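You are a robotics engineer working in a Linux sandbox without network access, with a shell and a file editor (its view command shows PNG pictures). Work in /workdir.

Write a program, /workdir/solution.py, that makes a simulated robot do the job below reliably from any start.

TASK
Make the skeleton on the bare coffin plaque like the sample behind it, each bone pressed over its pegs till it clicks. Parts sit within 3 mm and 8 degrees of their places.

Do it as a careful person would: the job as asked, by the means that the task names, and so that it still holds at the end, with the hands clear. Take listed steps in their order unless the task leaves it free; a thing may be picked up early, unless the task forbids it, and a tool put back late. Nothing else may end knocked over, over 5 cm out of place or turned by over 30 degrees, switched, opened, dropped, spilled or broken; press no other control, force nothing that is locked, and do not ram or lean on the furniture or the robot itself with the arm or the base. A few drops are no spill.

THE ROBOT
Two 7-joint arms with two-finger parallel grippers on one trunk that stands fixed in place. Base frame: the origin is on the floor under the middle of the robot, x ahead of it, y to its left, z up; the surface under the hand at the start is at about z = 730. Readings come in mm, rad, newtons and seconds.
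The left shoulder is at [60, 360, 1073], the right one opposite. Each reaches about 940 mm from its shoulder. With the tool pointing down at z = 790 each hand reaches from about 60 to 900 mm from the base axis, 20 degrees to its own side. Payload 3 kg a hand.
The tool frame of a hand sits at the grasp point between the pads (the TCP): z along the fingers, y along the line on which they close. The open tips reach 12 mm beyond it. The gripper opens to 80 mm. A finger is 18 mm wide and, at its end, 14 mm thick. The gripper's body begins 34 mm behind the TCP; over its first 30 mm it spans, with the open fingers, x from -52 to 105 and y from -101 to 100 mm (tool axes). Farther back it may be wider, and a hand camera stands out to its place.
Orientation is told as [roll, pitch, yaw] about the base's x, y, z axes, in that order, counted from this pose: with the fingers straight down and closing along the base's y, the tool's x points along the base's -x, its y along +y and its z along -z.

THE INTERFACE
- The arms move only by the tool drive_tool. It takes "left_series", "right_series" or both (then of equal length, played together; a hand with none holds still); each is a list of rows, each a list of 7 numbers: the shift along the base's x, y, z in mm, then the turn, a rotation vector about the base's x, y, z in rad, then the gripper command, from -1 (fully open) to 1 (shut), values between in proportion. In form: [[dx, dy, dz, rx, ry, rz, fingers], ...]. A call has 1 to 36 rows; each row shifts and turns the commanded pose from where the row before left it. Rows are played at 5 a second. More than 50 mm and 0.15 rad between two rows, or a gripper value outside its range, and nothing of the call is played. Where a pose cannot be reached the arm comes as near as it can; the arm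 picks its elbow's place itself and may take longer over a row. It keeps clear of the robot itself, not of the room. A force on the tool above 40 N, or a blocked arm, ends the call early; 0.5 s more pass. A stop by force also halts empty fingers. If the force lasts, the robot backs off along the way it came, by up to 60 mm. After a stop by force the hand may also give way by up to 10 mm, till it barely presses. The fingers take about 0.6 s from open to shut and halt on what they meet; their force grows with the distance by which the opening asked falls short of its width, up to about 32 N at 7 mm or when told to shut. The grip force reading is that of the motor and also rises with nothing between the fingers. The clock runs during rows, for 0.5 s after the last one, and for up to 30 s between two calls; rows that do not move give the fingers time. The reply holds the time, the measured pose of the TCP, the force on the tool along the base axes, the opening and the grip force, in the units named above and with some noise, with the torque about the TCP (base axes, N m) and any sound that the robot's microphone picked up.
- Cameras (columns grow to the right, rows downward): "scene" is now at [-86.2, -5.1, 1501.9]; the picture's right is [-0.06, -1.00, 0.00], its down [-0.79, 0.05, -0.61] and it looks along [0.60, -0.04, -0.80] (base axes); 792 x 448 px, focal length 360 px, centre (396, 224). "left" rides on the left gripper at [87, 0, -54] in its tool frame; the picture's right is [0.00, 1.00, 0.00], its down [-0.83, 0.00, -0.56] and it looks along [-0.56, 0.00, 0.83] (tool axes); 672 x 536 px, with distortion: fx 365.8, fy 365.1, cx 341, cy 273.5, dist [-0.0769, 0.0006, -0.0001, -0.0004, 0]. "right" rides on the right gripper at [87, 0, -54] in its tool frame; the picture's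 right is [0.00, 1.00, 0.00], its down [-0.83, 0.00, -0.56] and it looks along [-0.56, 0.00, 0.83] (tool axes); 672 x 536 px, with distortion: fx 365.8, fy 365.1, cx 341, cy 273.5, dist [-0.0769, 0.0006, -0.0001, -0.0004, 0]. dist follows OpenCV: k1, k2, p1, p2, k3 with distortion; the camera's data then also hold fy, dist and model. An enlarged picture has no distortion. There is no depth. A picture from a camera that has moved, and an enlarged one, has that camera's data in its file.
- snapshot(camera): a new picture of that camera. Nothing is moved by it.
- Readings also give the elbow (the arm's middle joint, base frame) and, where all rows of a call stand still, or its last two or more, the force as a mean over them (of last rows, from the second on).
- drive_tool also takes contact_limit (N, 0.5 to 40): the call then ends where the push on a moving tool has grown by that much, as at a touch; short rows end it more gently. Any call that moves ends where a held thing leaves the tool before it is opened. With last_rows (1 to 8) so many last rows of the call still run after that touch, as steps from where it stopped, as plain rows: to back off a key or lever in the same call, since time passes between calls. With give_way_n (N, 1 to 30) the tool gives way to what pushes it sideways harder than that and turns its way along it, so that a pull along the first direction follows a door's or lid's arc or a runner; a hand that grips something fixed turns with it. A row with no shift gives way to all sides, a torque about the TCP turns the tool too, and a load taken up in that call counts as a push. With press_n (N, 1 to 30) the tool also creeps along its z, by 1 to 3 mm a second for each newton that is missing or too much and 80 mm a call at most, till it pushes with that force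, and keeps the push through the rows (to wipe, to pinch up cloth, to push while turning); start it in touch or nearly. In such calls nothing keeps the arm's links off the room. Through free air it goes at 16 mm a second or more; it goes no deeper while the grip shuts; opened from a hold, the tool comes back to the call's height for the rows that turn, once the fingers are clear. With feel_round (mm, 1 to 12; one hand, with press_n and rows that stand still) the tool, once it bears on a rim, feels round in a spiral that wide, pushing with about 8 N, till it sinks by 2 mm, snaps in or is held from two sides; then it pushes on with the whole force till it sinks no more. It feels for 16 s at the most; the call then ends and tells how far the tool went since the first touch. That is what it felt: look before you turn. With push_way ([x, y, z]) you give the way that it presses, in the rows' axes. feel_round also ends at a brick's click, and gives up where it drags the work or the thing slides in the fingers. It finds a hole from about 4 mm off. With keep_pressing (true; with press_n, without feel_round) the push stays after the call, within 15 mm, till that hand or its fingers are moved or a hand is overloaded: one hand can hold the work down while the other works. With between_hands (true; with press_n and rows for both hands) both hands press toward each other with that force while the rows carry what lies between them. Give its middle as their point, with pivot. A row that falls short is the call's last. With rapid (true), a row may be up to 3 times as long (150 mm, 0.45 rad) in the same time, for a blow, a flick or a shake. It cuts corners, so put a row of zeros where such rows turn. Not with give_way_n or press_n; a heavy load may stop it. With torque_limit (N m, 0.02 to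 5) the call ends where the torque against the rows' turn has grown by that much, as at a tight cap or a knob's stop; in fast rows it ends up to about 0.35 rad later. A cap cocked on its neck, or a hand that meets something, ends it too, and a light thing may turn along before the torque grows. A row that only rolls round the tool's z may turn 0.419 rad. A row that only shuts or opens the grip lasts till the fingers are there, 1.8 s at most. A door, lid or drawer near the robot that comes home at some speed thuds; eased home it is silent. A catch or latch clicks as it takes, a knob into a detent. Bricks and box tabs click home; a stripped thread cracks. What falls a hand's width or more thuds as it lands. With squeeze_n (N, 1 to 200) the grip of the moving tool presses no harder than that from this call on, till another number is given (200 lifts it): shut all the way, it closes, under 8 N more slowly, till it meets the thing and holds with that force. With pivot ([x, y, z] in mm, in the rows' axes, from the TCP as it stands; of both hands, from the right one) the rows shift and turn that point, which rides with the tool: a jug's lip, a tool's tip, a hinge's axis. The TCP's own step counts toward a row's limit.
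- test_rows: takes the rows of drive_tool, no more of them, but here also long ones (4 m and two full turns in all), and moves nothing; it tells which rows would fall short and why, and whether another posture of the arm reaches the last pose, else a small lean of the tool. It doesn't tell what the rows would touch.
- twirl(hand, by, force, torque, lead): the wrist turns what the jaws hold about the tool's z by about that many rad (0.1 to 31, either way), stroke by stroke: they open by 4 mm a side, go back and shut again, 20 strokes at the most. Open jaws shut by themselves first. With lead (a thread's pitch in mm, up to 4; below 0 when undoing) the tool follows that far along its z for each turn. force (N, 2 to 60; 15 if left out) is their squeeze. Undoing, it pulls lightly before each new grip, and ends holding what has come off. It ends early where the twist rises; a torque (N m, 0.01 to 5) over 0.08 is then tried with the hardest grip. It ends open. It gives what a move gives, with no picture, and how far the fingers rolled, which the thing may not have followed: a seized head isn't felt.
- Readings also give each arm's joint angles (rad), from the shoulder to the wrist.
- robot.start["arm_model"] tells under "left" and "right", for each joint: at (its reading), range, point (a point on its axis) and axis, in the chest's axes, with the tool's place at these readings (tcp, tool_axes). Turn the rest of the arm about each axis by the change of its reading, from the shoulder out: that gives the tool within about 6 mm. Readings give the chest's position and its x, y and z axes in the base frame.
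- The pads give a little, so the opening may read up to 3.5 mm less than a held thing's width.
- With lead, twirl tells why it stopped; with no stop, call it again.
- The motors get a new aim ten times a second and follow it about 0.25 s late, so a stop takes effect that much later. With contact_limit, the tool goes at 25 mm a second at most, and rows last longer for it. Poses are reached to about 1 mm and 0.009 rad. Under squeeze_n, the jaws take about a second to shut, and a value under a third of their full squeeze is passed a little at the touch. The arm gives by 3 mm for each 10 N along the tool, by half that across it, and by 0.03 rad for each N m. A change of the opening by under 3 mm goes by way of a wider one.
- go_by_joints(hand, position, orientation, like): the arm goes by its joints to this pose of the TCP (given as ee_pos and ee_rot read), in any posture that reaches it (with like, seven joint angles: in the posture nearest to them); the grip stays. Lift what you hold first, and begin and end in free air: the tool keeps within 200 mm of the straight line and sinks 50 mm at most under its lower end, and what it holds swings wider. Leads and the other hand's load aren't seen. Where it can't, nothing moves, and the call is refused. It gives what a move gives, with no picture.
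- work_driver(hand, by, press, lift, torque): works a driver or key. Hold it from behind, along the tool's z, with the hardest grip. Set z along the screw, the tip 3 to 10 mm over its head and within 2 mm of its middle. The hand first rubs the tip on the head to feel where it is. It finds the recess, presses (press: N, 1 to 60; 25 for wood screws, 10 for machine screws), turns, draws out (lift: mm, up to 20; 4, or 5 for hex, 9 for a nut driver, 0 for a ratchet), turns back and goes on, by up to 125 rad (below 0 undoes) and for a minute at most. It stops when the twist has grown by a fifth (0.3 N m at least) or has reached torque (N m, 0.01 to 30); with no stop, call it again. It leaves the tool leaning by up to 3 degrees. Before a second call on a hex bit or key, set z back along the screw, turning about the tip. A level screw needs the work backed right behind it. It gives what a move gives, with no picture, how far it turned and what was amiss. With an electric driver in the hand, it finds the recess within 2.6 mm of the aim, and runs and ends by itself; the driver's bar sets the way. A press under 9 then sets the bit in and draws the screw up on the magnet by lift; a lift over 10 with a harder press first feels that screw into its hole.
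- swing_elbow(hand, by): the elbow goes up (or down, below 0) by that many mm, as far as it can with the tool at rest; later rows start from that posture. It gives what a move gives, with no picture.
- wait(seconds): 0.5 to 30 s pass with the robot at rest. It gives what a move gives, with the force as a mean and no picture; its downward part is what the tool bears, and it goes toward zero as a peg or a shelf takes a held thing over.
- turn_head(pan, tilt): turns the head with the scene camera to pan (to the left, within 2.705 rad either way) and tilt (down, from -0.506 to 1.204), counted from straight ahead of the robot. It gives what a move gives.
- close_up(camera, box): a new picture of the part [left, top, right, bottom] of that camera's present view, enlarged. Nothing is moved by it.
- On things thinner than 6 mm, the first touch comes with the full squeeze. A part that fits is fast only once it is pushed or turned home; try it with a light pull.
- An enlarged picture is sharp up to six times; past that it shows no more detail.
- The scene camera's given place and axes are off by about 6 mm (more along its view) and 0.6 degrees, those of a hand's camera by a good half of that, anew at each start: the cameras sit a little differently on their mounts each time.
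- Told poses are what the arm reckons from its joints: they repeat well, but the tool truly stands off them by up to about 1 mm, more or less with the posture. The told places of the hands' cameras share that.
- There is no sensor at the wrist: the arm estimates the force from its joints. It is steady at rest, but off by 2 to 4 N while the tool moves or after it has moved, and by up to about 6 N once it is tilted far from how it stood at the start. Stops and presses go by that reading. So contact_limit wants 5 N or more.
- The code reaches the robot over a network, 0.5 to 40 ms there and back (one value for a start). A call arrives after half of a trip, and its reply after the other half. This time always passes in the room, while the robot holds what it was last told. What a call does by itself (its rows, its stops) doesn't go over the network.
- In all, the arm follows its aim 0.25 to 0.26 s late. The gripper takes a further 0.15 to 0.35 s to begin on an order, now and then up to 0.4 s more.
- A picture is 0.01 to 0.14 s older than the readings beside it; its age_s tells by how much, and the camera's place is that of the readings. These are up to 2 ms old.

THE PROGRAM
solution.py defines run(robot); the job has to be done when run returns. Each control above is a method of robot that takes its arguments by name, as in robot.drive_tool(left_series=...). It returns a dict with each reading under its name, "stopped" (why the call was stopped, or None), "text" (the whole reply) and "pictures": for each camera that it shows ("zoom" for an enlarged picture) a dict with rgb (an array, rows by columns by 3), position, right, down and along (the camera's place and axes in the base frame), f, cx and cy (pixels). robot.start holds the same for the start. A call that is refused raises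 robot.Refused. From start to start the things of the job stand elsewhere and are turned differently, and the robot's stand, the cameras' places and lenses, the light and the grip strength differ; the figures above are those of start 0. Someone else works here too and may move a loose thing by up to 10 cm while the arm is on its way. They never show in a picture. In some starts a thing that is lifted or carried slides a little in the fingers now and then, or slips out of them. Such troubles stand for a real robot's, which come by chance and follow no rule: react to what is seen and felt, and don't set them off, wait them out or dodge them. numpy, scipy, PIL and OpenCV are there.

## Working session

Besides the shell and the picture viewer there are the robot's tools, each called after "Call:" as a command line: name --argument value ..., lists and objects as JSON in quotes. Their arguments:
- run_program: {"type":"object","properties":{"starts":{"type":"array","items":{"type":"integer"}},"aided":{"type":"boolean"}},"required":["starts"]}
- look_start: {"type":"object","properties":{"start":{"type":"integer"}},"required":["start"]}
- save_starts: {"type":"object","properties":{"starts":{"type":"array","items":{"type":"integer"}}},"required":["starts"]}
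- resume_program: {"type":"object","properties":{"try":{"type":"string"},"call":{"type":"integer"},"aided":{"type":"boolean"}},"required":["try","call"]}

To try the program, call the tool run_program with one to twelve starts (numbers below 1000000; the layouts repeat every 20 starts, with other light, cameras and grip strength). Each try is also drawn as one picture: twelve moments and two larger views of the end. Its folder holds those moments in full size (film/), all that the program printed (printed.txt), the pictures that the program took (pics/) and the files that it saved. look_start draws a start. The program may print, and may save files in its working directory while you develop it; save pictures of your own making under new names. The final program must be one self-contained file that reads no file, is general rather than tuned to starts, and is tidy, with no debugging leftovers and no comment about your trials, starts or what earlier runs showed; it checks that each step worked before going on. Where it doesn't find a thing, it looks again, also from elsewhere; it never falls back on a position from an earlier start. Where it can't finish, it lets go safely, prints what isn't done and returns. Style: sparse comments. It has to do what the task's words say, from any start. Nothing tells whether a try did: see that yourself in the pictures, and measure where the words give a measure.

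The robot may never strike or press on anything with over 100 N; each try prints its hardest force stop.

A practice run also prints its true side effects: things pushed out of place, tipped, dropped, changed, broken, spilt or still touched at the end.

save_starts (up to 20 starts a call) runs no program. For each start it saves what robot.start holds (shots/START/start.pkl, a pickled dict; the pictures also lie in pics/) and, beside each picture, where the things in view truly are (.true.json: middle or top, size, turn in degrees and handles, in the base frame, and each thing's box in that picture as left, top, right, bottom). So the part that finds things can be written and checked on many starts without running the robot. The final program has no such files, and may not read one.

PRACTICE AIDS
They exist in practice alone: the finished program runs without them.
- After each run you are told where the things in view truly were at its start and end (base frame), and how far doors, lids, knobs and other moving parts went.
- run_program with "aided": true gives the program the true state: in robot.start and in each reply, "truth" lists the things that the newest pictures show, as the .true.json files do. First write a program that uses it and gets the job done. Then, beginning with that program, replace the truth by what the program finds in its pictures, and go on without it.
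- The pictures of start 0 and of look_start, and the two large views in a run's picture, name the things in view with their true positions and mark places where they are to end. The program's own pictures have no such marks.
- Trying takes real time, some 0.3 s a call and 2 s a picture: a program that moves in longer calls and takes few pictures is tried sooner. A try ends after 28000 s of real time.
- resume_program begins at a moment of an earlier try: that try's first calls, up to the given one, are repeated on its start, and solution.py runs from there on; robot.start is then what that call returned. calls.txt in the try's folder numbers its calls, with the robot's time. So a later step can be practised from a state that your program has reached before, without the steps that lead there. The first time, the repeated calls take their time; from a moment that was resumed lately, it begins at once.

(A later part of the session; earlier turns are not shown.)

```bash
cd /workdir; cat dev/p3.py
```

```text
# ---------------------------------------------------------------- the job

SURE = 0.7
TOO_TIGHT = 200.0


class GiveUp(Exception):
    pass


class Bone:
    """A loose bone. flat: it lies face up on the mat or the table, clear of other things."""

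    def __init__(self, kind, pose, score=1.0, flat=True):
        self.kind, self.pose, self.score, self.flat = kind, pose, score, flat
        self.reachable = True


# hold: the hand in the bone's frame. goal: the bone's pose on the mat, or its turn on the seat.
Plan = namedtuple('Plan', 'cost key arm hold width opening goal to_seat')


class Job:
    def __init__(self, robot):
        self.link = Link(robot)
        self.arms = [Arm(self.link, 'left'), Arm(self.link, 'right')]
        self.ground = Ground()
        self.plaque = None
        self.bones, self.filled, self.unclicked = [], [], []
        self.held, self.grip_gap = None, 0.0
        self.lost, self.dropped = None, set()

    # ---- getting about

    def route(self, arm, start, goal, opening):
        """Paths from start to goal with their costs, the best first."""
        points = hand_points(opening)
        if self.held:
            points = np.vstack([points, apply(self.held.pose, self.held.kind.corners[::7])])
        stride = 30 if self.held else 40
        top = max(start[2, 3], goal[2, 3])
        middle = (start[:3, 3] + goal[:3, 3]) / 2
        inward = unit((arm.rest[:3, 3] - middle) * [1, 0.3, 0])
        ways = []
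        for lift, back in product((0, 50, 130), (0, 80, 180)):
            via = [shifted(p, *(inward * back + [0, 0, (top + lift - p[2, 3]) * (lift > 0)])) for p in (start, goal)]
            raised = [shifted(p, z=v[2, 3] - p[2, 3]) for p, v in zip((start, goal), via)]
            stops = [start, raised[0], *via, raised[1], goal]
            for extra_turns in (0, 1, -1):
                path = []
                for i, (a, b) in enumerate(zip(stops, stops[1:])):
                    if i == 2 or not np.allclose(a, b):
                        path += interpolate(a, b, stride, extra_turns * (i == 2))
                cost, last = arm.posture(np.array([start] + path))
                if np.abs(np.diff(last)).max() < 2:
                    depth = self.ground.overlap(np.array(path), points).max()
                    ways.append((cost[1:].max() + 10 * depth + 0.1 * len(path) + 0.03 * lift * bool(self.held), path))
        return sorted(ways, key=lambda way: way[0])

    def travel(self, arm, goal):
        for other in self.arms:
            if other is not arm and apart(other.pose, other.rest) > 30:
                self.park(other)
        self.ground.furnish(self.plaque, self.filled, self.bones)
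        for cost, path in self.route(arm, arm.pose, goal, arm.gap if self.held else arm.opening)[:6]:
            if cost < NEVER and arm.can_follow(path):
                return arm.follow(path) and np.linalg.norm(arm.pose[:3, 3] - goal[:3, 3]) < 8
        return False

    def park(self, arm):
        self.ground.furnish(self.plaque, self.filled, self.bones)
        ways = self.route(arm, arm.pose, arm.rest, arm.opening)
        path = next((path for _, path in ways[:6] if arm.can_follow(path)), None)
        if path is None or not arm.follow(path):
            arm.rise(max(arm.rest[2, 3] - arm.pose[2, 3], 10))
            with suppress(self.link.robot.Refused):
                arm.read(self.link.call('go_by_joints', hand=arm.name, position=arm.rest[:3, 3].tolist(),
                                        orientation=[0, 0, 0]))

    def look(self, arm, target, distance, turn=0.0, leans=(30, 20, 10, 0, -10), zoom=1.0):
        """A picture of target from as near to above as the arm can get, or None."""
        self.ground.furnish(self.plaque, self.filled, self.bones)
        bearing = arm.bearing(target)
        options = list(product(range(len(leans)), range(0, 301, 25)))
        poses = np.array([shifted(viewpoint(target, distance, bearing + turn * DEG * arm.side, leans[i] * DEG),
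                                  -back * np.cos(bearing), -back * np.sin(bearing)) for i, back in options])
        costs = arm.posture(poses)[0] + 10 * self.ground.overlap(poses, hand_points(80)) + np.dot(options, [0.6, 0.02])
        arm.opening = 0 if self.held else 80
        if any(self.travel(arm, poses[i]) for i in np.argsort(costs)[:3]):
            return arm.picture(zoom)
        return None

    def nearer_arm(self, point):
        return min(self.arms, key=lambda arm: np.linalg.norm(arm.shoulder[:2] - point[:2]))

    # ---- finding things

    def find_plaque(self):
        for arm in self.arms:
            arm.move(arm.rest, 40)
        for arm, (x, y, turn, lean) in product(self.arms, [(400, 80, 0, 0), (450, 200, 0, -15), (350, 0, 0, 20)]):
            arm.move(frame((x, y * arm.side, TABLE + 290), turn, lean * DEG), 40)
            fit = self.search_plaque(arm.picture(), frame((650, 0, self.ground.level + PLATE)), 400)
            if fit:
                self.plaque = frame(fit.pose[:3, 3] * [1, 1, 0] + [0, 0, self.ground.level + PLATE], heading(fit.pose))
                return arm
            arm.move(arm.rest, 40)
        raise GiveUp('the plaque was not found')

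    def search_plaque(self, picture, near, half, spread=(10, 10, 5, 0.5, 0.5, 4)):
        match, pose = match_border(picture, near, (half, half), np.arange(-180, 180, 4) * DEG)
        fit = Fit([picture], Plaque(self.filled), pose, spread, 8)
        return fit if match > 0.15 and fit.score > 0.3 else None

    def find_sample(self, arm):
        middle = apply(self.plaque, [300, 0, 143])
        for distance, turn in ((440, 0), (500, 15), (500, -15)):
            arm.move(viewpoint(middle, distance, turn * DEG, -30 * DEG), 40)
            picture = arm.picture(1.3)
            match, pose = max((match_border(picture, frame(middle + [x, 0, 0], pitch=-SAMPLE_RISE), (6, 150), [0])
                               for x in range(-120, 121, 8)), key=lambda found: found[0])
            if match > 0.15:
                self.ground.add_sample(frame((*pose[:2, 3], self.ground.level)))
                return
        raise GiveUp('the sample was not found')

    def touch(self, arm, point, limit):
        """Lowers the shut fingers on point until they bear on something; the height of that, or None."""
        self.ground.furnish(self.plaque, self.filled, self.bones)
        options = list(product(range(0, 360, 30), (0, 12, -12, 24, -24)))
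        poses = np.array([tips_at(point, yaw * DEG, lean * DEG) for yaw, lean in options])
        costs = arm.posture(poses)[0] + 10 * self.ground.overlap(shifted(poses, z=3), hand_points(0)) + [
            0.1 * abs(lean) + abs(wrap(yaw * DEG - heading(arm.pose))) for yaw, lean in options]
        arm.opening = 0
        for pose in poses[np.argsort(costs)[:4]]:
            if self.travel(arm, shifted(pose, z=35)):
                met = not (arm.move(shifted(pose, z=9), 4, 0, contact_limit=limit)
                           and arm.move(shifted(pose, z=-9), 1.5, contact_limit=limit))
                height = apply(arm.pose, [[9, 0, -12], [-9, 0, -12]])[:, 2].min()
                arm.rise(35)
                return height if met else None
        return None

    def calibrate(self, arm):
        """Finds how the camera sits on its mount, from views of the plaque at several turns of the hand
        and from a touch on its face."""
        marks = np.vstack([CORNERS] + [apply(seat.pose, at_height(seat.kind.holes, PEG)) for seat in SEATS])
        for _ in range(3):
            views = []
            for turn, lean, distance in ((-160, 20, 260), (-80, 28, 260), (0, 33, 270), (60, 28, 260), (0, 5, 230)):
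                picture = self.look(arm, apply(self.plaque, [-30, 0, 0]), distance, turn, (lean,), 1.15)
                fit = picture and self.search_plaque(picture, self.plaque, 130, (10, 10, 10, 1, 1, 4))
                if fit:
                    seen = marks[picture.shows(apply(fit.pose, marks))]
                    views.append((picture.told, seen, apply(inverse(picture.camera) @ fit.pose, seen)))
                    self.plaque = frame((*fit.pose[:2, 3], self.plaque[2, 3]), heading(fit.pose))
            if len(views) < 4:
                continue
            mount, plaque, miss = fit_mount(views, self.plaque, 3.0)
            if miss < 1.2:
                self.plaque, self.ground.level = plaque, plaque[2, 3] - PLATE
                face = self.touch(arm, apply(plaque, [-22.5, 0, 0]), 6)
                if face is not None and abs(face - plaque[2, 3]) < 5:
                    arm.mount, self.plaque, _ = fit_mount(views, shifted(plaque, z=face - plaque[2, 3]), 0.01)
                    self.ground.level = face - PLATE
                    return
        raise GiveUp(f'the {arm.name} camera could not be calibrated')

    def laid(self, pose):
        """The pose laid flat on the mat, or on the table if it is beside the mat."""
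        on_mat = self.ground.mat[self.ground.cells(pose[:3, 3])] or pose[2, 3] > self.ground.level - 0.7 * BOARD
        return frame((*pose[:2, 3], self.ground.level - BOARD * (not on_mat)), heading(pose))

    def lies_clear(self, bone):
        points = apply(bone.pose, bone.kind.body)
        return not (within_border(apply(inverse(self.plaque), points), 5).any() or any(
            other.kind.contains(apply(inverse(other.pose), points), 10).mean() > 0.05
            for other in self.bones if other is not bone))

    def lose(self, bone):
        self.bones = [other for other in self.bones if other is not bone]
        self.lost = bone

    def note_bones(self, picture, middle, half):
        """Enters the bones that the picture shows lying flat around middle, off the plaque."""
        for kind, fit in detect_bones(picture, KINDS, middle, half, self.ground.level):
            at_sample = np.abs(apply(inverse(self.ground.sample), fit.pose[:3, 3])[:2]).max() < 105
            if at_sample or within_border(apply(inverse(self.plaque), fit.pose[None, :3, 3]), 5).any():
                continue
            pose = Fit([picture], kind, self.laid(fit.pose), (8, 8, .1, .1, .1, 5), 5).pose
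            same = [bone for bone in self.bones if apart(bone.pose, pose) < 20]
            if all(fit.score > bone.score for bone in same):
                self.bones = [bone for bone in self.bones if bone not in same] + [Bone(kind, pose, fit.score)]

    def scan(self, arm, target, distance, turn=0.0, zoom=1.2):
        picture = self.look(arm, target, distance, turn, zoom=zoom)
        if picture:
            self.note_bones(picture, target, distance * 0.8)
        return picture

    def survey(self, first):
        pictures = []
        for arm in sorted(self.arms, key=lambda arm: arm is not first):
            self.calibrate(arm)
            for x, y, distance, zoom in ((-80, 250, 290, 1.15), (120, 250, 290, 1.15), (20, 430, 370, 1.0)):
                pictures.append(self.scan(arm, apply(self.plaque, [x, y * arm.side, 0]), distance, zoom=zoom))
        self.ground.survey([picture for picture in pictures if picture], self.plaque, self.bones)

    def stray_map(self, picture):
        """For each pixel: 1 where it shows bone that isn't accounted for, 0 on known bones, -1 off any."""
        self.ground.furnish(self.plaque, self.filled, self.bones)
        spots = self.ground.free_spots(10, 12)
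        spots = spots[picture.shows(spots)][None]
        if not spots.size:
            return np.zeros(picture.rgb.shape[:2], np.float32)
        tone, orange = (image - np.median(picture.warp(image, spots)) for image in picture.channels.values())
        signs = np.where(orange < 0.6, np.clip(tone / 0.2 - 1.3, -1, 1), -1).astype(np.float32)
        signs = cv2.morphologyEx(cv2.morphologyEx(signs, cv2.MORPH_OPEN, disc(2)), cv2.MORPH_CLOSE, disc(3))
        known = [(seat.kind, self.plaque @ seat.pose) for seat in self.filled]
        known += [(bone.kind, bone.pose) for bone in self.bones if bone.score > SURE]
        covered = np.zeros(signs.shape, np.uint8)
        for (kind, pose), z in product(known, np.linspace(0, THICK, 5)):
            outline = picture.project(apply(pose, at_height(kind.rim + kind.rim_normals, z)))
            cv2.fillPoly(covered, [np.clip(outline, -9999, 9999).astype(np.int32)], 1)
        outlines = cv2.findContours(np.uint8((signs > 0) > covered), cv2.RETR_EXTERNAL, cv2.CHAIN_APPROX_NONE)[0]
        enclosed = cv2.drawContours(np.zeros_like(covered), outlines, -1, 1, -1)
        return np.where(covered, 0, np.where(enclosed & (signs < 0), 0.4, signs)).astype(np.float32)

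    def strays(self, picture, near):
        """Places on the mat or the plaque where the picture shows bone that isn't accounted for."""
        points = at_height(lattice(*[np.arange(-180, 181)] * 2) + near[:2], self.ground.level + 14)
        beneath = points + (points - picture.eye) * 14 / (picture.eye[2] - points[..., 2:])
        open_mat = cv2.erode(self.ground.mat & (self.ground.fixed < self.ground.level + 1), disc(8))
        stray = (picture.warp(self.stray_map(picture), points) > 0.5) & picture.shows(points)
        stray = stray & open_mat[self.ground.cells(points)] & open_mat[self.ground.cells(beneath)]
        stray = cv2.morphologyEx(stray, cv2.MORPH_OPEN, disc(1))
        count, labels = cv2.connectedComponents(cv2.dilate(stray, disc(6)))
        patches = [points[(labels == i) & (stray > 0)] for i in range(1, count)]
        patches.sort(key=lambda patch: -len(patch) / (60 + np.linalg.norm(patch.mean(0) - near)))
        return [patch.mean(0) for patch in patches[:3] if len(patch) > 40]

    def examine(self, kind, place, expected=UP):
        """Finds how a bone lies at this place, whichever way up, from several sides."""
        arm = self.nearer_arm(place)
        pictures = [self.look(arm, place, 190, turn, leans, 1.5) for turn, leans in (
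            (0, (30, 20, 10)), (55, (0, 10, -10)), (-55, (0, 10, -10)), (-160, (5, 15, 25)))]
        pictures = [picture for picture in pictures if picture]
        if len(pictures) < 2:
            return False
        grid = lattice(np.arange(-66, 67, 1.5), np.arange(-66, 67, 1.5), np.arange(-19.5, 60, 1.5)) + place
        rows = grid.reshape(len(grid), -1, 3)
        volume = np.mean([p.warp(self.stray_map(p), rows) * p.shows(rows) for p in pictures], 0).reshape(grid.shape[:3])
        self.ground.furnish(self.plaque, self.filled, [])
        volume[grid[..., 2] < np.minimum(self.ground.heights[self.ground.cells(grid)], self.plaque[2, 3]) - 3] = -1
        fits = [Fit(pictures, kind, marked_side_up(pictures, kind, pose), (3, 3, 3, 8, 8, 8), 3)
                for pose in fill_volume(kind, grid, volume, np.array([p.eye for p in pictures]))]
        fit = max((fit for fit in fits if fit.count > 2 * len(kind.rim)), key=lambda fit: fit.score, default=None)
        if fit is None or fit.score < 0.45:
            return False
        bone = Bone(kind, marked_side_up(pictures, kind, fit.pose, expected))
        self.bones = [other for other in self.bones if other.score > SURE or apart(other.pose, bone.pose) > 25]
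< truncated lines 264-382 >
...[:2, 3], axis=1)
        leans = {15: 0, 0: 0.5, 30: 0.5, -10: 2, 38: 2, 45: 4}
        fetches = []
        for plan in sorted(self.pickups(bone, bone.kind.grips, leans, banned), key=lambda plan: plan.cost)[:10]:
            costs = onward + self.effort(plan.arm, spots @ plan.hold, plan.width + 12)
            costs += 0.004 * np.linalg.norm(spots[:, :2, 3] - bone.pose[:2, 3], axis=1)
            costs += 0.5 * np.arccos(np.clip(dot(spots[:, :3, 0], bone.pose[:3, 0]), -1, 1))
            if len(costs):
                fetches.append(plan._replace(cost=plan.cost + costs.min() + 5 + 4 * detours, goal=spots[costs.argmin()]))
        return sorted(direct + fetches, key=lambda plan: plan.cost)

    def landing(self, plan, seat):
        return self.plaque @ seat.pose @ plan.goal if plan.to_seat else plan.goal

    def carried(self, kind, pose, hold):
        """The hand's pose that holds a bone at carrying height over this pose."""
        return shifted(pose @ hold, z=max(self.ground.level + CARRY - kind.bottom(pose), 18))

    def rehearse(self, plan, bone, seat):
        """Whether the arm, now over the bone, can follow the rest of the plan."""
        ends = [bone.pose, self.landing(plan, seat)]
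        ways = self.route(plan.arm, *[self.carried(bone.kind, end, plan.hold) for end in ends], plan.width)
        return any(cost < NEVER and plan.arm.can_follow([ends[0] @ plan.hold] + path + [ends[1] @ plan.hold])
                   for cost, path in ways[:3])

    # ---- handling

    def sight(self, arm, bone):
        """Measures the bone from close by; tells whether it still lies where and how it was known to."""
        picture, kind, before = arm.picture(1.5), bone.kind, bone.pose
        if not bone.flat:
            if Fit([picture], kind, before, (1, 1, 1, 2, 2, 2), 2).score > 0.3:
                return True
            self.lose(bone)
            return False
        found = [fit for _, fit in detect_bones(picture, [kind], before[:2, 3], 110, before[2, 3])
                 if all(apart(other.pose, fit.pose) > 15 for other in self.bones if other is not bone)
                 and all(apart(self.plaque @ seat.pose, fit.pose) > 12 for seat in self.filled)]
        if not found:
            self.lose(bone)
            return False
        pose = min(found, key=lambda fit: apart(fit.pose, before)).pose
        if kind.reversible and pose[:2, 0] @ before[:2, 0] < 0:
            pose = pose @ frame(yaw=np.pi)
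        fit = Fit([picture], kind, self.laid(pose), (3, 3, .05, .05, .05, 3), 2.5)
        bone.pose = marked_side_up([picture], kind, fit.pose)
        if fit.score < 0.55 or tilt(bone.pose) > 5 * DEG or not self.lies_clear(bone):
            bone.flat, bone.score = False, 0.0
            self.examine(kind, apply(bone.pose, kind.middle))
            return False
        change = untwist(inverse(before) @ bone.pose)
        return np.linalg.norm(change[:3]) < 7 and np.linalg.norm(change[3:]) < 7 * DEG

    def view_held(self, arm, picture, spread):
        """Fits the held bone in the picture; tells whether it is seen between the fingers."""
        kind, guess = self.held.kind, arm.pose @ self.held.pose
        fit = Fit([picture], kind, guess, spread, 2.5)
        if fit.score < 0.6:
            guesses = [arm.pose @ frame(pitch=pitch * DEG) @ self.held.pose @ frame((x, 0, z), yaw * DEG)
                       for x, z, pitch, yaw in [(0, 0, 0, 0), (4, 0, 0, 0), (-4, 0, 0, 0), (0, -4, 0, 0), (0, 0, 12, 0),
                                                (0, 0, -12, 0), (0, 0, 0, 10), (0, 0, 0, -10)]]
            fits = [Fit([picture], kind, guess, (4, 2, 3, 3, 10, 8), 3) for guess in guesses]
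            fit = max([fit] + [other for other in fits if other.score > fit.score + 0.08], key=lambda fit: fit.score)
        if fit.score > 0.4:
            self.held.pose = inverse(arm.pose) @ fit.pose
        return fit.score > 0.4

    def pick(self, plan, bone):
        arm, grasp = plan.arm, bone.pose @ plan.hold
        if arm.move(shifted(grasp, z=16), 15, 0) and arm.move(grasp, 4, contact_limit=9):
            arm.grasp(plan.width)
            self.held, self.grip_gap = Bone(bone.kind, inverse(arm.pose) @ bone.pose, flat=bone.flat), arm.gap
            gripped = -4 < arm.gap - plan.width < 5 if bone.flat else arm.gap > 5
            if gripped and (not bone.flat or self.view_held(arm, arm.picture(1.3, 536), (2, 2, .2, .4, .4, 4))):
                self.bones.remove(bone)
                return arm.move(self.carried(bone.kind, bone.pose, inverse(self.held.pose)), 10) or self.abort(arm, plan.width)
            self.held = None
            arm.set_fingers(plan.opening)
        arm.move(shifted(grasp, z=HOVER), 15)
        return False

    def holding(self, arm):
        return self.held is not None and arm.gap > 0.6 * self.grip_gap

    def let_go(self, arm, opening):
        """Opens the fingers and draws back. A bone that wasn't left lying flat has to be found anew."""
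        bone = Bone(self.held.kind, arm.pose @ self.held.pose)
        if self.held.flat and tilt(bone.pose) < 8 * DEG and bone.pose[2, 3] < self.ground.level + 4:
            self.bones.append(Bone(bone.kind, self.laid(bone.pose)))
        else:
            self.lose(bone)
        self.held = None
        arm.set_fingers(opening)
        arm.rise(HOVER)

    def abort(self, arm, width):
        """After a mishap on the way: puts the bone down on the mat, or notes that it is lost."""
        if self.holding(arm):
            self.ground.furnish(self.plaque, self.filled, self.bones)
            now = arm.pose @ self.held.pose
            below = at_height(now[:3, 3], self.held.kind.bottom(now))
            spots = np.array([shifted(now, *(spot - below)) for spot in self.ground.free_spots()]).reshape(-1, 4, 4)
            costs = self.effort(arm, spots @ inverse(self.held.pose), width + 12)
            for i in np.argsort(costs + 0.02 * np.linalg.norm(spots[:, :2, 3] - now[:2, 3], axis=1))[:4]:
                if self.holding(arm) and self.put_down(arm, spots[i], width):
                    return False
        if self.holding(arm):
            height = self.held.kind.bottom(arm.pose @ self.held.pose) - self.ground.level
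            arm.move(shifted(arm.pose, z=-height), 3, contact_limit=6)
        self.dropped.add(self.held.kind)
        self.let_go(arm, width + 8)
        return False

    def put_down(self, arm, spot, width):
        if not self.travel(arm, self.carried(self.held.kind, spot, inverse(self.held.pose))) or not self.holding(arm):
            return False
        if self.held.flat:
            self.view_held(arm, arm.picture(1.3, 536), (1, 1, 1, 1, 3, 2))
        release = spot @ inverse(self.held.pose)
        arm.move(shifted(release, z=12), 10, 0)
        arm.move(shifted(release, z=-0.5), 3, contact_limit=7)
        self.let_go(arm, width + 12)
        return True

    def aim(self, plan, seat):
        """The hand's pose that seats the held bone, from one picture of both; None if either isn't seen."""
        arm = plan.arm
        picture = arm.picture(1.15, 536)
        if self.holding(arm) and self.view_held(arm, picture, (1, 1, .4, .5, 1, 2)) and self.track_plaque(picture, seat):
            return self.landing(plan, seat) @ inverse(self.held.pose)
        return None

    def press_on(self, plan, seat):
        """Brings the held bone over its pegs and presses it home, or else puts it aside."""
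        arm, clicks = plan.arm, self.link.clicks
        for attempt in range(5):
            over = self.carried(seat.kind, self.landing(plan, seat), inverse(self.held.pose))
            if not (self.travel(arm, over) and self.holding(arm)):
                break
            goal = self.aim(plan, seat)
            if goal is not None:
                arm.move(shifted(goal, z=PEG + 4.5), 5)
                goal = self.aim(plan, seat)
            if goal is None:
                arm.rise(max(over[2, 3] - arm.pose[2, 3], 1))
                if not self.holding(arm) or not self.refind_plaque(arm):
                    break
                continue
            arm.move(shifted(goal, z=PEG + 2), 2)
            arm.move(shifted(goal, z=3), 1.5, 3)
            if arm.pose[2, 3] - goal[2, 3] > 5.5 and attempt >= 1:
                arm.follow([arm.pose], 2, press_n=10, push_way=[0, 0, -1], feel_round=3)
            if arm.pose[2, 3] - goal[2, 3] <= 5.5 or self.link.clicks > clicks:
                self.push_home(arm, goal, seat, plan.width, clicks)
                return
            arm.rise(18)
        self.abort(arm, plan.width)

    def push_home(self, arm, goal, seat, width, clicks):
        if self.link.clicks == clicks:
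            arm.move(shifted(arm.pose, z=min(goal[2, 3] - arm.pose[2, 3], 0) - 2), 1.5, 2)
        for _ in range(3):
            if self.link.clicks == clicks and arm.force[2] < 12:
                arm.move(shifted(arm.pose, z=-1.5), 1, 2)
        if arm.force[2] > 12:
            arm.move(shifted(arm.pose, z=(arm.force[2] - 8) / 4), 3, 0)
        self.let_go(arm, width + 6)
        picture = arm.picture(1.3)
        self.track_plaque(picture, seat)
        if self.link.clicks > clicks or self.sits(picture, seat):
            self.accept(arm, seat, self.link.clicks > clicks)

    def accept(self, arm, seat, clicked):
        """Enters a bone that is on its pegs. One without marks that has been dropped and won't click
        lies face down, and has to come off again."""
        self.filled.append(seat)
        self.lost = None
        if not clicked:
            self.unclicked.append(seat)
            self.push_in(arm, seat)
        if seat in self.unclicked and seat.kind in self.dropped and not len(seat.kind.ink):
            self.filled.remove(seat)
            self.unclicked.remove(seat)
            self.bones.append(Bone(seat.kind, self.flat_plaque() @ seat.pose @ REVERSE, flat=False))

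    def push_in(self, arm, seat):
        """Pushes a bone that is on its pegs the last of the way with the fingertips."""
        for x, limit in ((0, 8), (0.7, 12), (-0.7, 12)):
            clicks = self.link.clicks
            self.touch(arm, apply(self.plaque @ seat.pose, at_height(x * seat.kind.holes[0], THICK)), limit)
            if self.link.clicks > clicks and seat in self.unclicked:
                self.unclicked.remove(seat)
            if seat not in self.unclicked:
                return

    def sits(self, picture, seat):
        place = self.plaque @ seat.pose
        fit = Fit([picture], seat.kind, place, (2, 2, 2, 1, 1, 3), 2.5)
        miss = untwist(inverse(place) @ fit.pose)
        return fit.score > 0.55 and np.hypot(*miss[:2]) < 2 and miss[2] < 3 and abs(miss[5]) < 4 * DEG

    def fell_into_place(self, bone):
        """Takes a tumbled bone that lies on its pegs as set, and pushes it home."""
        for seat in SEATS:
            miss = inverse(self.plaque @ seat.pose) @ bone.pose
            square = min(abs(miss[0, 0]) if seat.kind.reversible else miss[0, 0], miss[2, 2]) > np.cos(7 * DEG)
            on_pegs = square and np.hypot(*miss[:2, 3]) < 2 and miss[2, 3] < 5
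            if on_pegs and seat.kind is bone.kind and seat not in self.filled:
                self.bones.remove(bone)
                clicked = self.link.clicks > len(self.filled) - len(self.unclicked)
                self.accept(self.nearer_arm(bone.pose[:3, 3]), seat, clicked)
                return True
        return False

    def fill(self, seat):
        banned, detours, self.lost = [], 0, None
        for _ in range(25):
            bone = None if seat in self.filled else self.loose_bone(seat)
            if bone is None:
                return
            if self.fell_into_place(bone):
                continue
            plans = self.plans(bone, seat, banned, detours)
            if not plans or plans[0].cost > TOO_TIGHT:
                bone.reachable = False
                continue
            plan, arm = plans[0], plans[0].arm
            arm.opening = plan.opening
            if not self.travel(arm, shifted(bone.pose @ plan.hold, z=HOVER)):
                banned.append(plan.key)
            elif not self.sight(arm, bone):
                continue
            elif not self.rehearse(plan, bone, seat):
                banned.append(plan.key)
            elif not self.pick(plan, bone):
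                if bone in self.bones and self.sight(arm, bone):
                    banned.append(plan.key)
            elif plan.to_seat:
                self.press_on(plan, seat)
            elif self.put_down(arm, plan.goal, plan.width):
                detours += bone.flat
            else:
                self.abort(arm, plan.width)

    def inspect(self):
        """Looks the finished skeleton over, and strikes out the seats whose bones aren't in place."""
        good = set()
        for x, turn in ((-80, 0), (70, 0), (-80, -50), (70, -50)):
            target = apply(self.plaque, [x, 0, 0])
            arm = self.nearer_arm(target)
            picture = self.look(arm, target, 220, turn, zoom=1.25)
            if picture and self.track_plaque(picture):
                good |= {seat for seat in self.filled if self.sits(picture, seat)}
            else:
                self.refind_plaque(arm)
            if good >= set(self.filled):
                break
        self.filled = [seat for seat in self.filled if seat in good]

    def prepare(self):
        first = self.find_plaque()
        self.find_sample(first)
        self.survey(first)

    def assemble(self):
        for _ in range(3):
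            self.bones = [bone for bone in self.bones if bone.reachable]
            for seat in SEATS:
                self.fill(seat)
            self.inspect()
            for seat in sorted(self.filled, key=lambda seat: seat not in self.unclicked):
                if seat in self.unclicked or self.link.clicks < len(self.filled) - len(self.unclicked):
                    self.push_in(self.nearer_arm(apply(self.plaque, seat.pose[:3, 3])), seat)
            if len(self.filled) == len(SEATS):
                return

    def finish(self):
        for arm in self.arms:
            if self.held and arm.opening == 0 and self.holding(arm):
                self.abort(arm, self.grip_gap)
            if self.plaque is not None and apart(arm.pose, arm.rest) > 30:
                self.park(arm)
        missing = [seat.name for seat in SEATS if seat not in self.filled]
        if missing:
            print('Not done, missing from the plaque: ' + ', '.join(missing))
        if self.link.clicks < len(self.filled):
            print('Not done, not heard to click: ' + (', '.join(seat.name for seat in self.unclicked) or 'a bone'))
        elif not missing:
            print('All bones clicked home and were seen in place.')


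def run(robot):
    job = Job(robot)
    try:
        job.prepare()
        job.assemble()
    except (GiveUp, robot.Refused) as reason:
        print('Stopped:', reason)
    job.finish()
```

```bash
cd /workdir; sed -n 260,386p dev/p3.py
```

```text
        if fit is None or fit.score < 0.45:
            return False
        bone = Bone(kind, marked_side_up(pictures, kind, fit.pose, expected))
        self.bones = [other for other in self.bones if other.score > SURE or apart(other.pose, bone.pose) > 25]
        bone.flat = tilt(bone.pose) < 5 * DEG and bone.pose[2, 3] < self.ground.level + 3 and self.lies_clear(bone)
        if bone.flat:
            bone.pose = self.laid(bone.pose)
        self.bones.append(bone)
        return True

    def known(self, kind):
        return [bone for bone in self.bones if bone.kind is kind and bone.reachable]

    def loose_bone(self, seat):
        """A loose bone for the seat, from its own side if there are two; looks about if one is missing."""
        needed = sum(other.kind is seat.kind and other not in self.filled for other in SEATS)
        if len(self.known(seat.kind)) < needed:
            self.refind_plaque(self.nearer_arm(self.plaque[:3, 3]))
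        spots = []
        if self.lost:
            place = at_height(apply(self.lost.pose, seat.kind.middle), self.ground.level + THICK)
            spots += [(place, 240, 0), (place, 300, -60)]
            if tilt(self.lost.pose) > 45 * DEG:
                self.examine(seat.kind, place, self.lost.pose[:3, 2])
            self.lost = None
        spots += [(apply(self.plaque, [x, y, 0]), 260, turn) for turn in (0, -50)
                  for y in (0, 220, -220, 400, -400) for x in (-110, 90)]
        tried = []
        while True:
            known = self.known(seat.kind)
            if len(known) >= needed or (known and len(spots) < 18):
                side = self.plaque @ seat.pose @ frame((0, 5 * seat.pose[1, 3], 0))
                return min(known, key=lambda bone: apart(bone.pose, side) + NEVER * bone.flat)
            if not spots:
                return None
            target, distance, turn = spots.pop(0)
            picture = self.scan(self.nearer_arm(target), target, distance, turn)
            for place in self.strays(picture, target) if picture else []:
                missing = sum(bone.score > SURE for bone in self.known(seat.kind)) < needed
                if missing and sum(np.linalg.norm(place - old) < 15 for old in tried) < 2:
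                    tried.append(place)
                    self.examine(seat.kind, place)

    def track_plaque(self, picture, covered=None):
        fit = Fit([picture], Plaque(self.filled, covered), self.flat_plaque(), (2, 2, 0.6, 0.2, 0.2, 1), 3.5)
        if fit.score < 0.4:
            return False
        self.plaque = fit.pose
        return True

    def refind_plaque(self, arm):
        for distance, turn in ((280, 0), (350, -50), (350, 40)):
            picture = self.look(arm, self.plaque[:3, 3], distance, turn)
            fit = picture and self.search_plaque(picture, self.flat_plaque(), 200, (10, 10, 0.7, 0.25, 0.25, 4))
            if fit:
                self.plaque = fit.pose
                return True
        return False

    def flat_plaque(self):
        return frame((*self.plaque[:2, 3], self.ground.level + PLATE), heading(self.plaque))

    # ---- planning

    def effort(self, arm, poses, opening):
        return (np.maximum(arm.posture(poses)[0], arm.posture(shifted(poses, z=HOVER))[0])
                + 10 * self.ground.overlap(poses, hand_points(opening)))

    def pickups(self, bone, grips, leans, banned):
        """Ways to take the bone from where it lies, as plans without a goal."""
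        for arm, grip, flip, (lean, dislike), room in product(self.arms, grips, (0, 1), leans.items(), (18, 8)):
            key, hold = (arm.name, grip, flip, lean), hold_pose(bone.pose, grip, flip, lean * DEG)
            x, y, z = apply(inverse(hold), bone.kind.corners).T
            width = grip.width if bone.flat else 2 * np.abs(y[(np.abs(x) < 9) & (z > -12)]).max(initial=grip.width / 2)
            opening = min(width + room, 80)
            askew = 1 - abs(frame(yaw=grip.turn * DEG, roll=grip.roll * DEG)[:3, 1] @ hold[:3, 1])
            cost = self.effort(arm, bone.pose @ hold, opening) + dislike + 2 * (room < 10) + 0.03 * abs(grip.turn)
            yield Plan(cost + 150 * askew + 15 * banned.count(key), key, arm, hold, width, opening, None, False)

    def rightings(self, bone, banned):
        """Ways to move a tumbled bone to a free spot, turned as far toward face up as one grip allows."""
        leans = {-25: 1, -15: 0.5, 0: 0, 15: 0, 30: 0, 42: 1, 50: 2}
        options = []
        for plan in sorted(self.pickups(bone, bone.kind.grips, leans, banned), key=lambda plan: plan.cost)[:70]:
            tilts, rolls, heights = bone.kind.rests(plan.hold)
            for lean in [*leans, 56, 60]:
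                hand = frame(pitch=lean * DEG)
                pose = hand @ inverse(plan.hold)
                drop = max(bone.kind.bottom(pose) - apply(hand, hand_points(plan.width))[:, 2].min() + 1, 0)
                pose = shifted(pose, *-at_height(apply(pose, bone.kind.middle), bone.kind.bottom(pose) - drop))
                outcome = 0.3 * max(tilts[lean - 4], tilts[lean + 4]) + 0.15 * rolls[lean] + 0.3 * heights[lean]
                options.append((plan.cost + drop + outcome, plan, pose))
        spots = self.ground.free_spots(60)
        spots = spots[np.argsort(np.linalg.norm(spots - bone.pose[:3, 3], axis=1))[:60:3]]
        spots = np.array([frame(spot, turn * DEG) for spot in spots for turn in range(0, 360, 30)]).reshape(-1, 4, 4)
        plans = []
        for cost, plan, pose in sorted(options, key=lambda option: option[0])[:40 * bool(len(spots))]:
            hands, grasp = spots @ pose @ plan.hold, bone.pose @ plan.hold
            costs = self.effort(plan.arm, hands, plan.width + 12) - dot(hands[:, :3, 1], grasp[:3, 1])
            costs += 0.005 * np.linalg.norm(hands[:, :3, 3] - grasp[:3, 3], axis=1)
            plans.append(plan._replace(cost=cost + costs.min(), goal=spots[costs.argmin()] @ pose))
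        return sorted(plans, key=lambda plan: plan.cost)

    def plans(self, bone, seat, banned, detours):
        """The bone goes straight to its seat, or by way of a free spot from which it can be taken well."""
        self.ground.furnish(self.plaque, self.filled, [other for other in self.bones if other is not bone])
        if not bone.flat:
            return self.rightings(bone, banned)
        direct, placings = [], []
        for plan in self.pickups(bone, bone.kind.seat_grips, {30: 0, 22: 1.5, 15: 3.5, 37: 2}, banned):
            for turn in [np.eye(4), frame(yaw=np.pi)][:1 + bone.kind.reversible]:
                cost = self.effort(plan.arm, self.flat_plaque() @ seat.pose @ turn @ plan.hold, plan.width + 6)
                direct.append(plan._replace(cost=plan.cost + cost, goal=turn, to_seat=True))
                placings.append((cost + abs(plan.key[3] - 30) / 5 + 15 * banned.count(plan.key), plan))
        direct.sort(key=lambda plan: plan.cost)
        if direct[0].cost < 5:
            return direct
        spots = np.array([frame(spot, turn * DEG) for spot in self.ground.free_spots()
                          for turn in range(0, 360, 30)]).reshape(-1, 4, 4)
        onward = np.full(len(spots), NEVER)
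        for cost, plan in sorted(placings, key=lambda item: item[0])[:12:2]:
            onward = np.minimum(onward, cost + self.effort(plan.arm, spots @ plan.hold, plan.width + 18))
        onward += 0.003 * np.linalg.norm(spots[:, :2, 3] - (self.plaque @ seat.pose)[:2, 3], axis=1)
        leans = {15: 0, 0: 0.5, 30: 0.5, -10: 2, 38: 2, 45: 4}
        fetches = []
        for plan in sorted(self.pickups(bone, bone.kind.grips, leans, banned), key=lambda plan: plan.cost)[:10]:
            costs = onward + self.effort(plan.arm, spots @ plan.hold, plan.width + 12)
```

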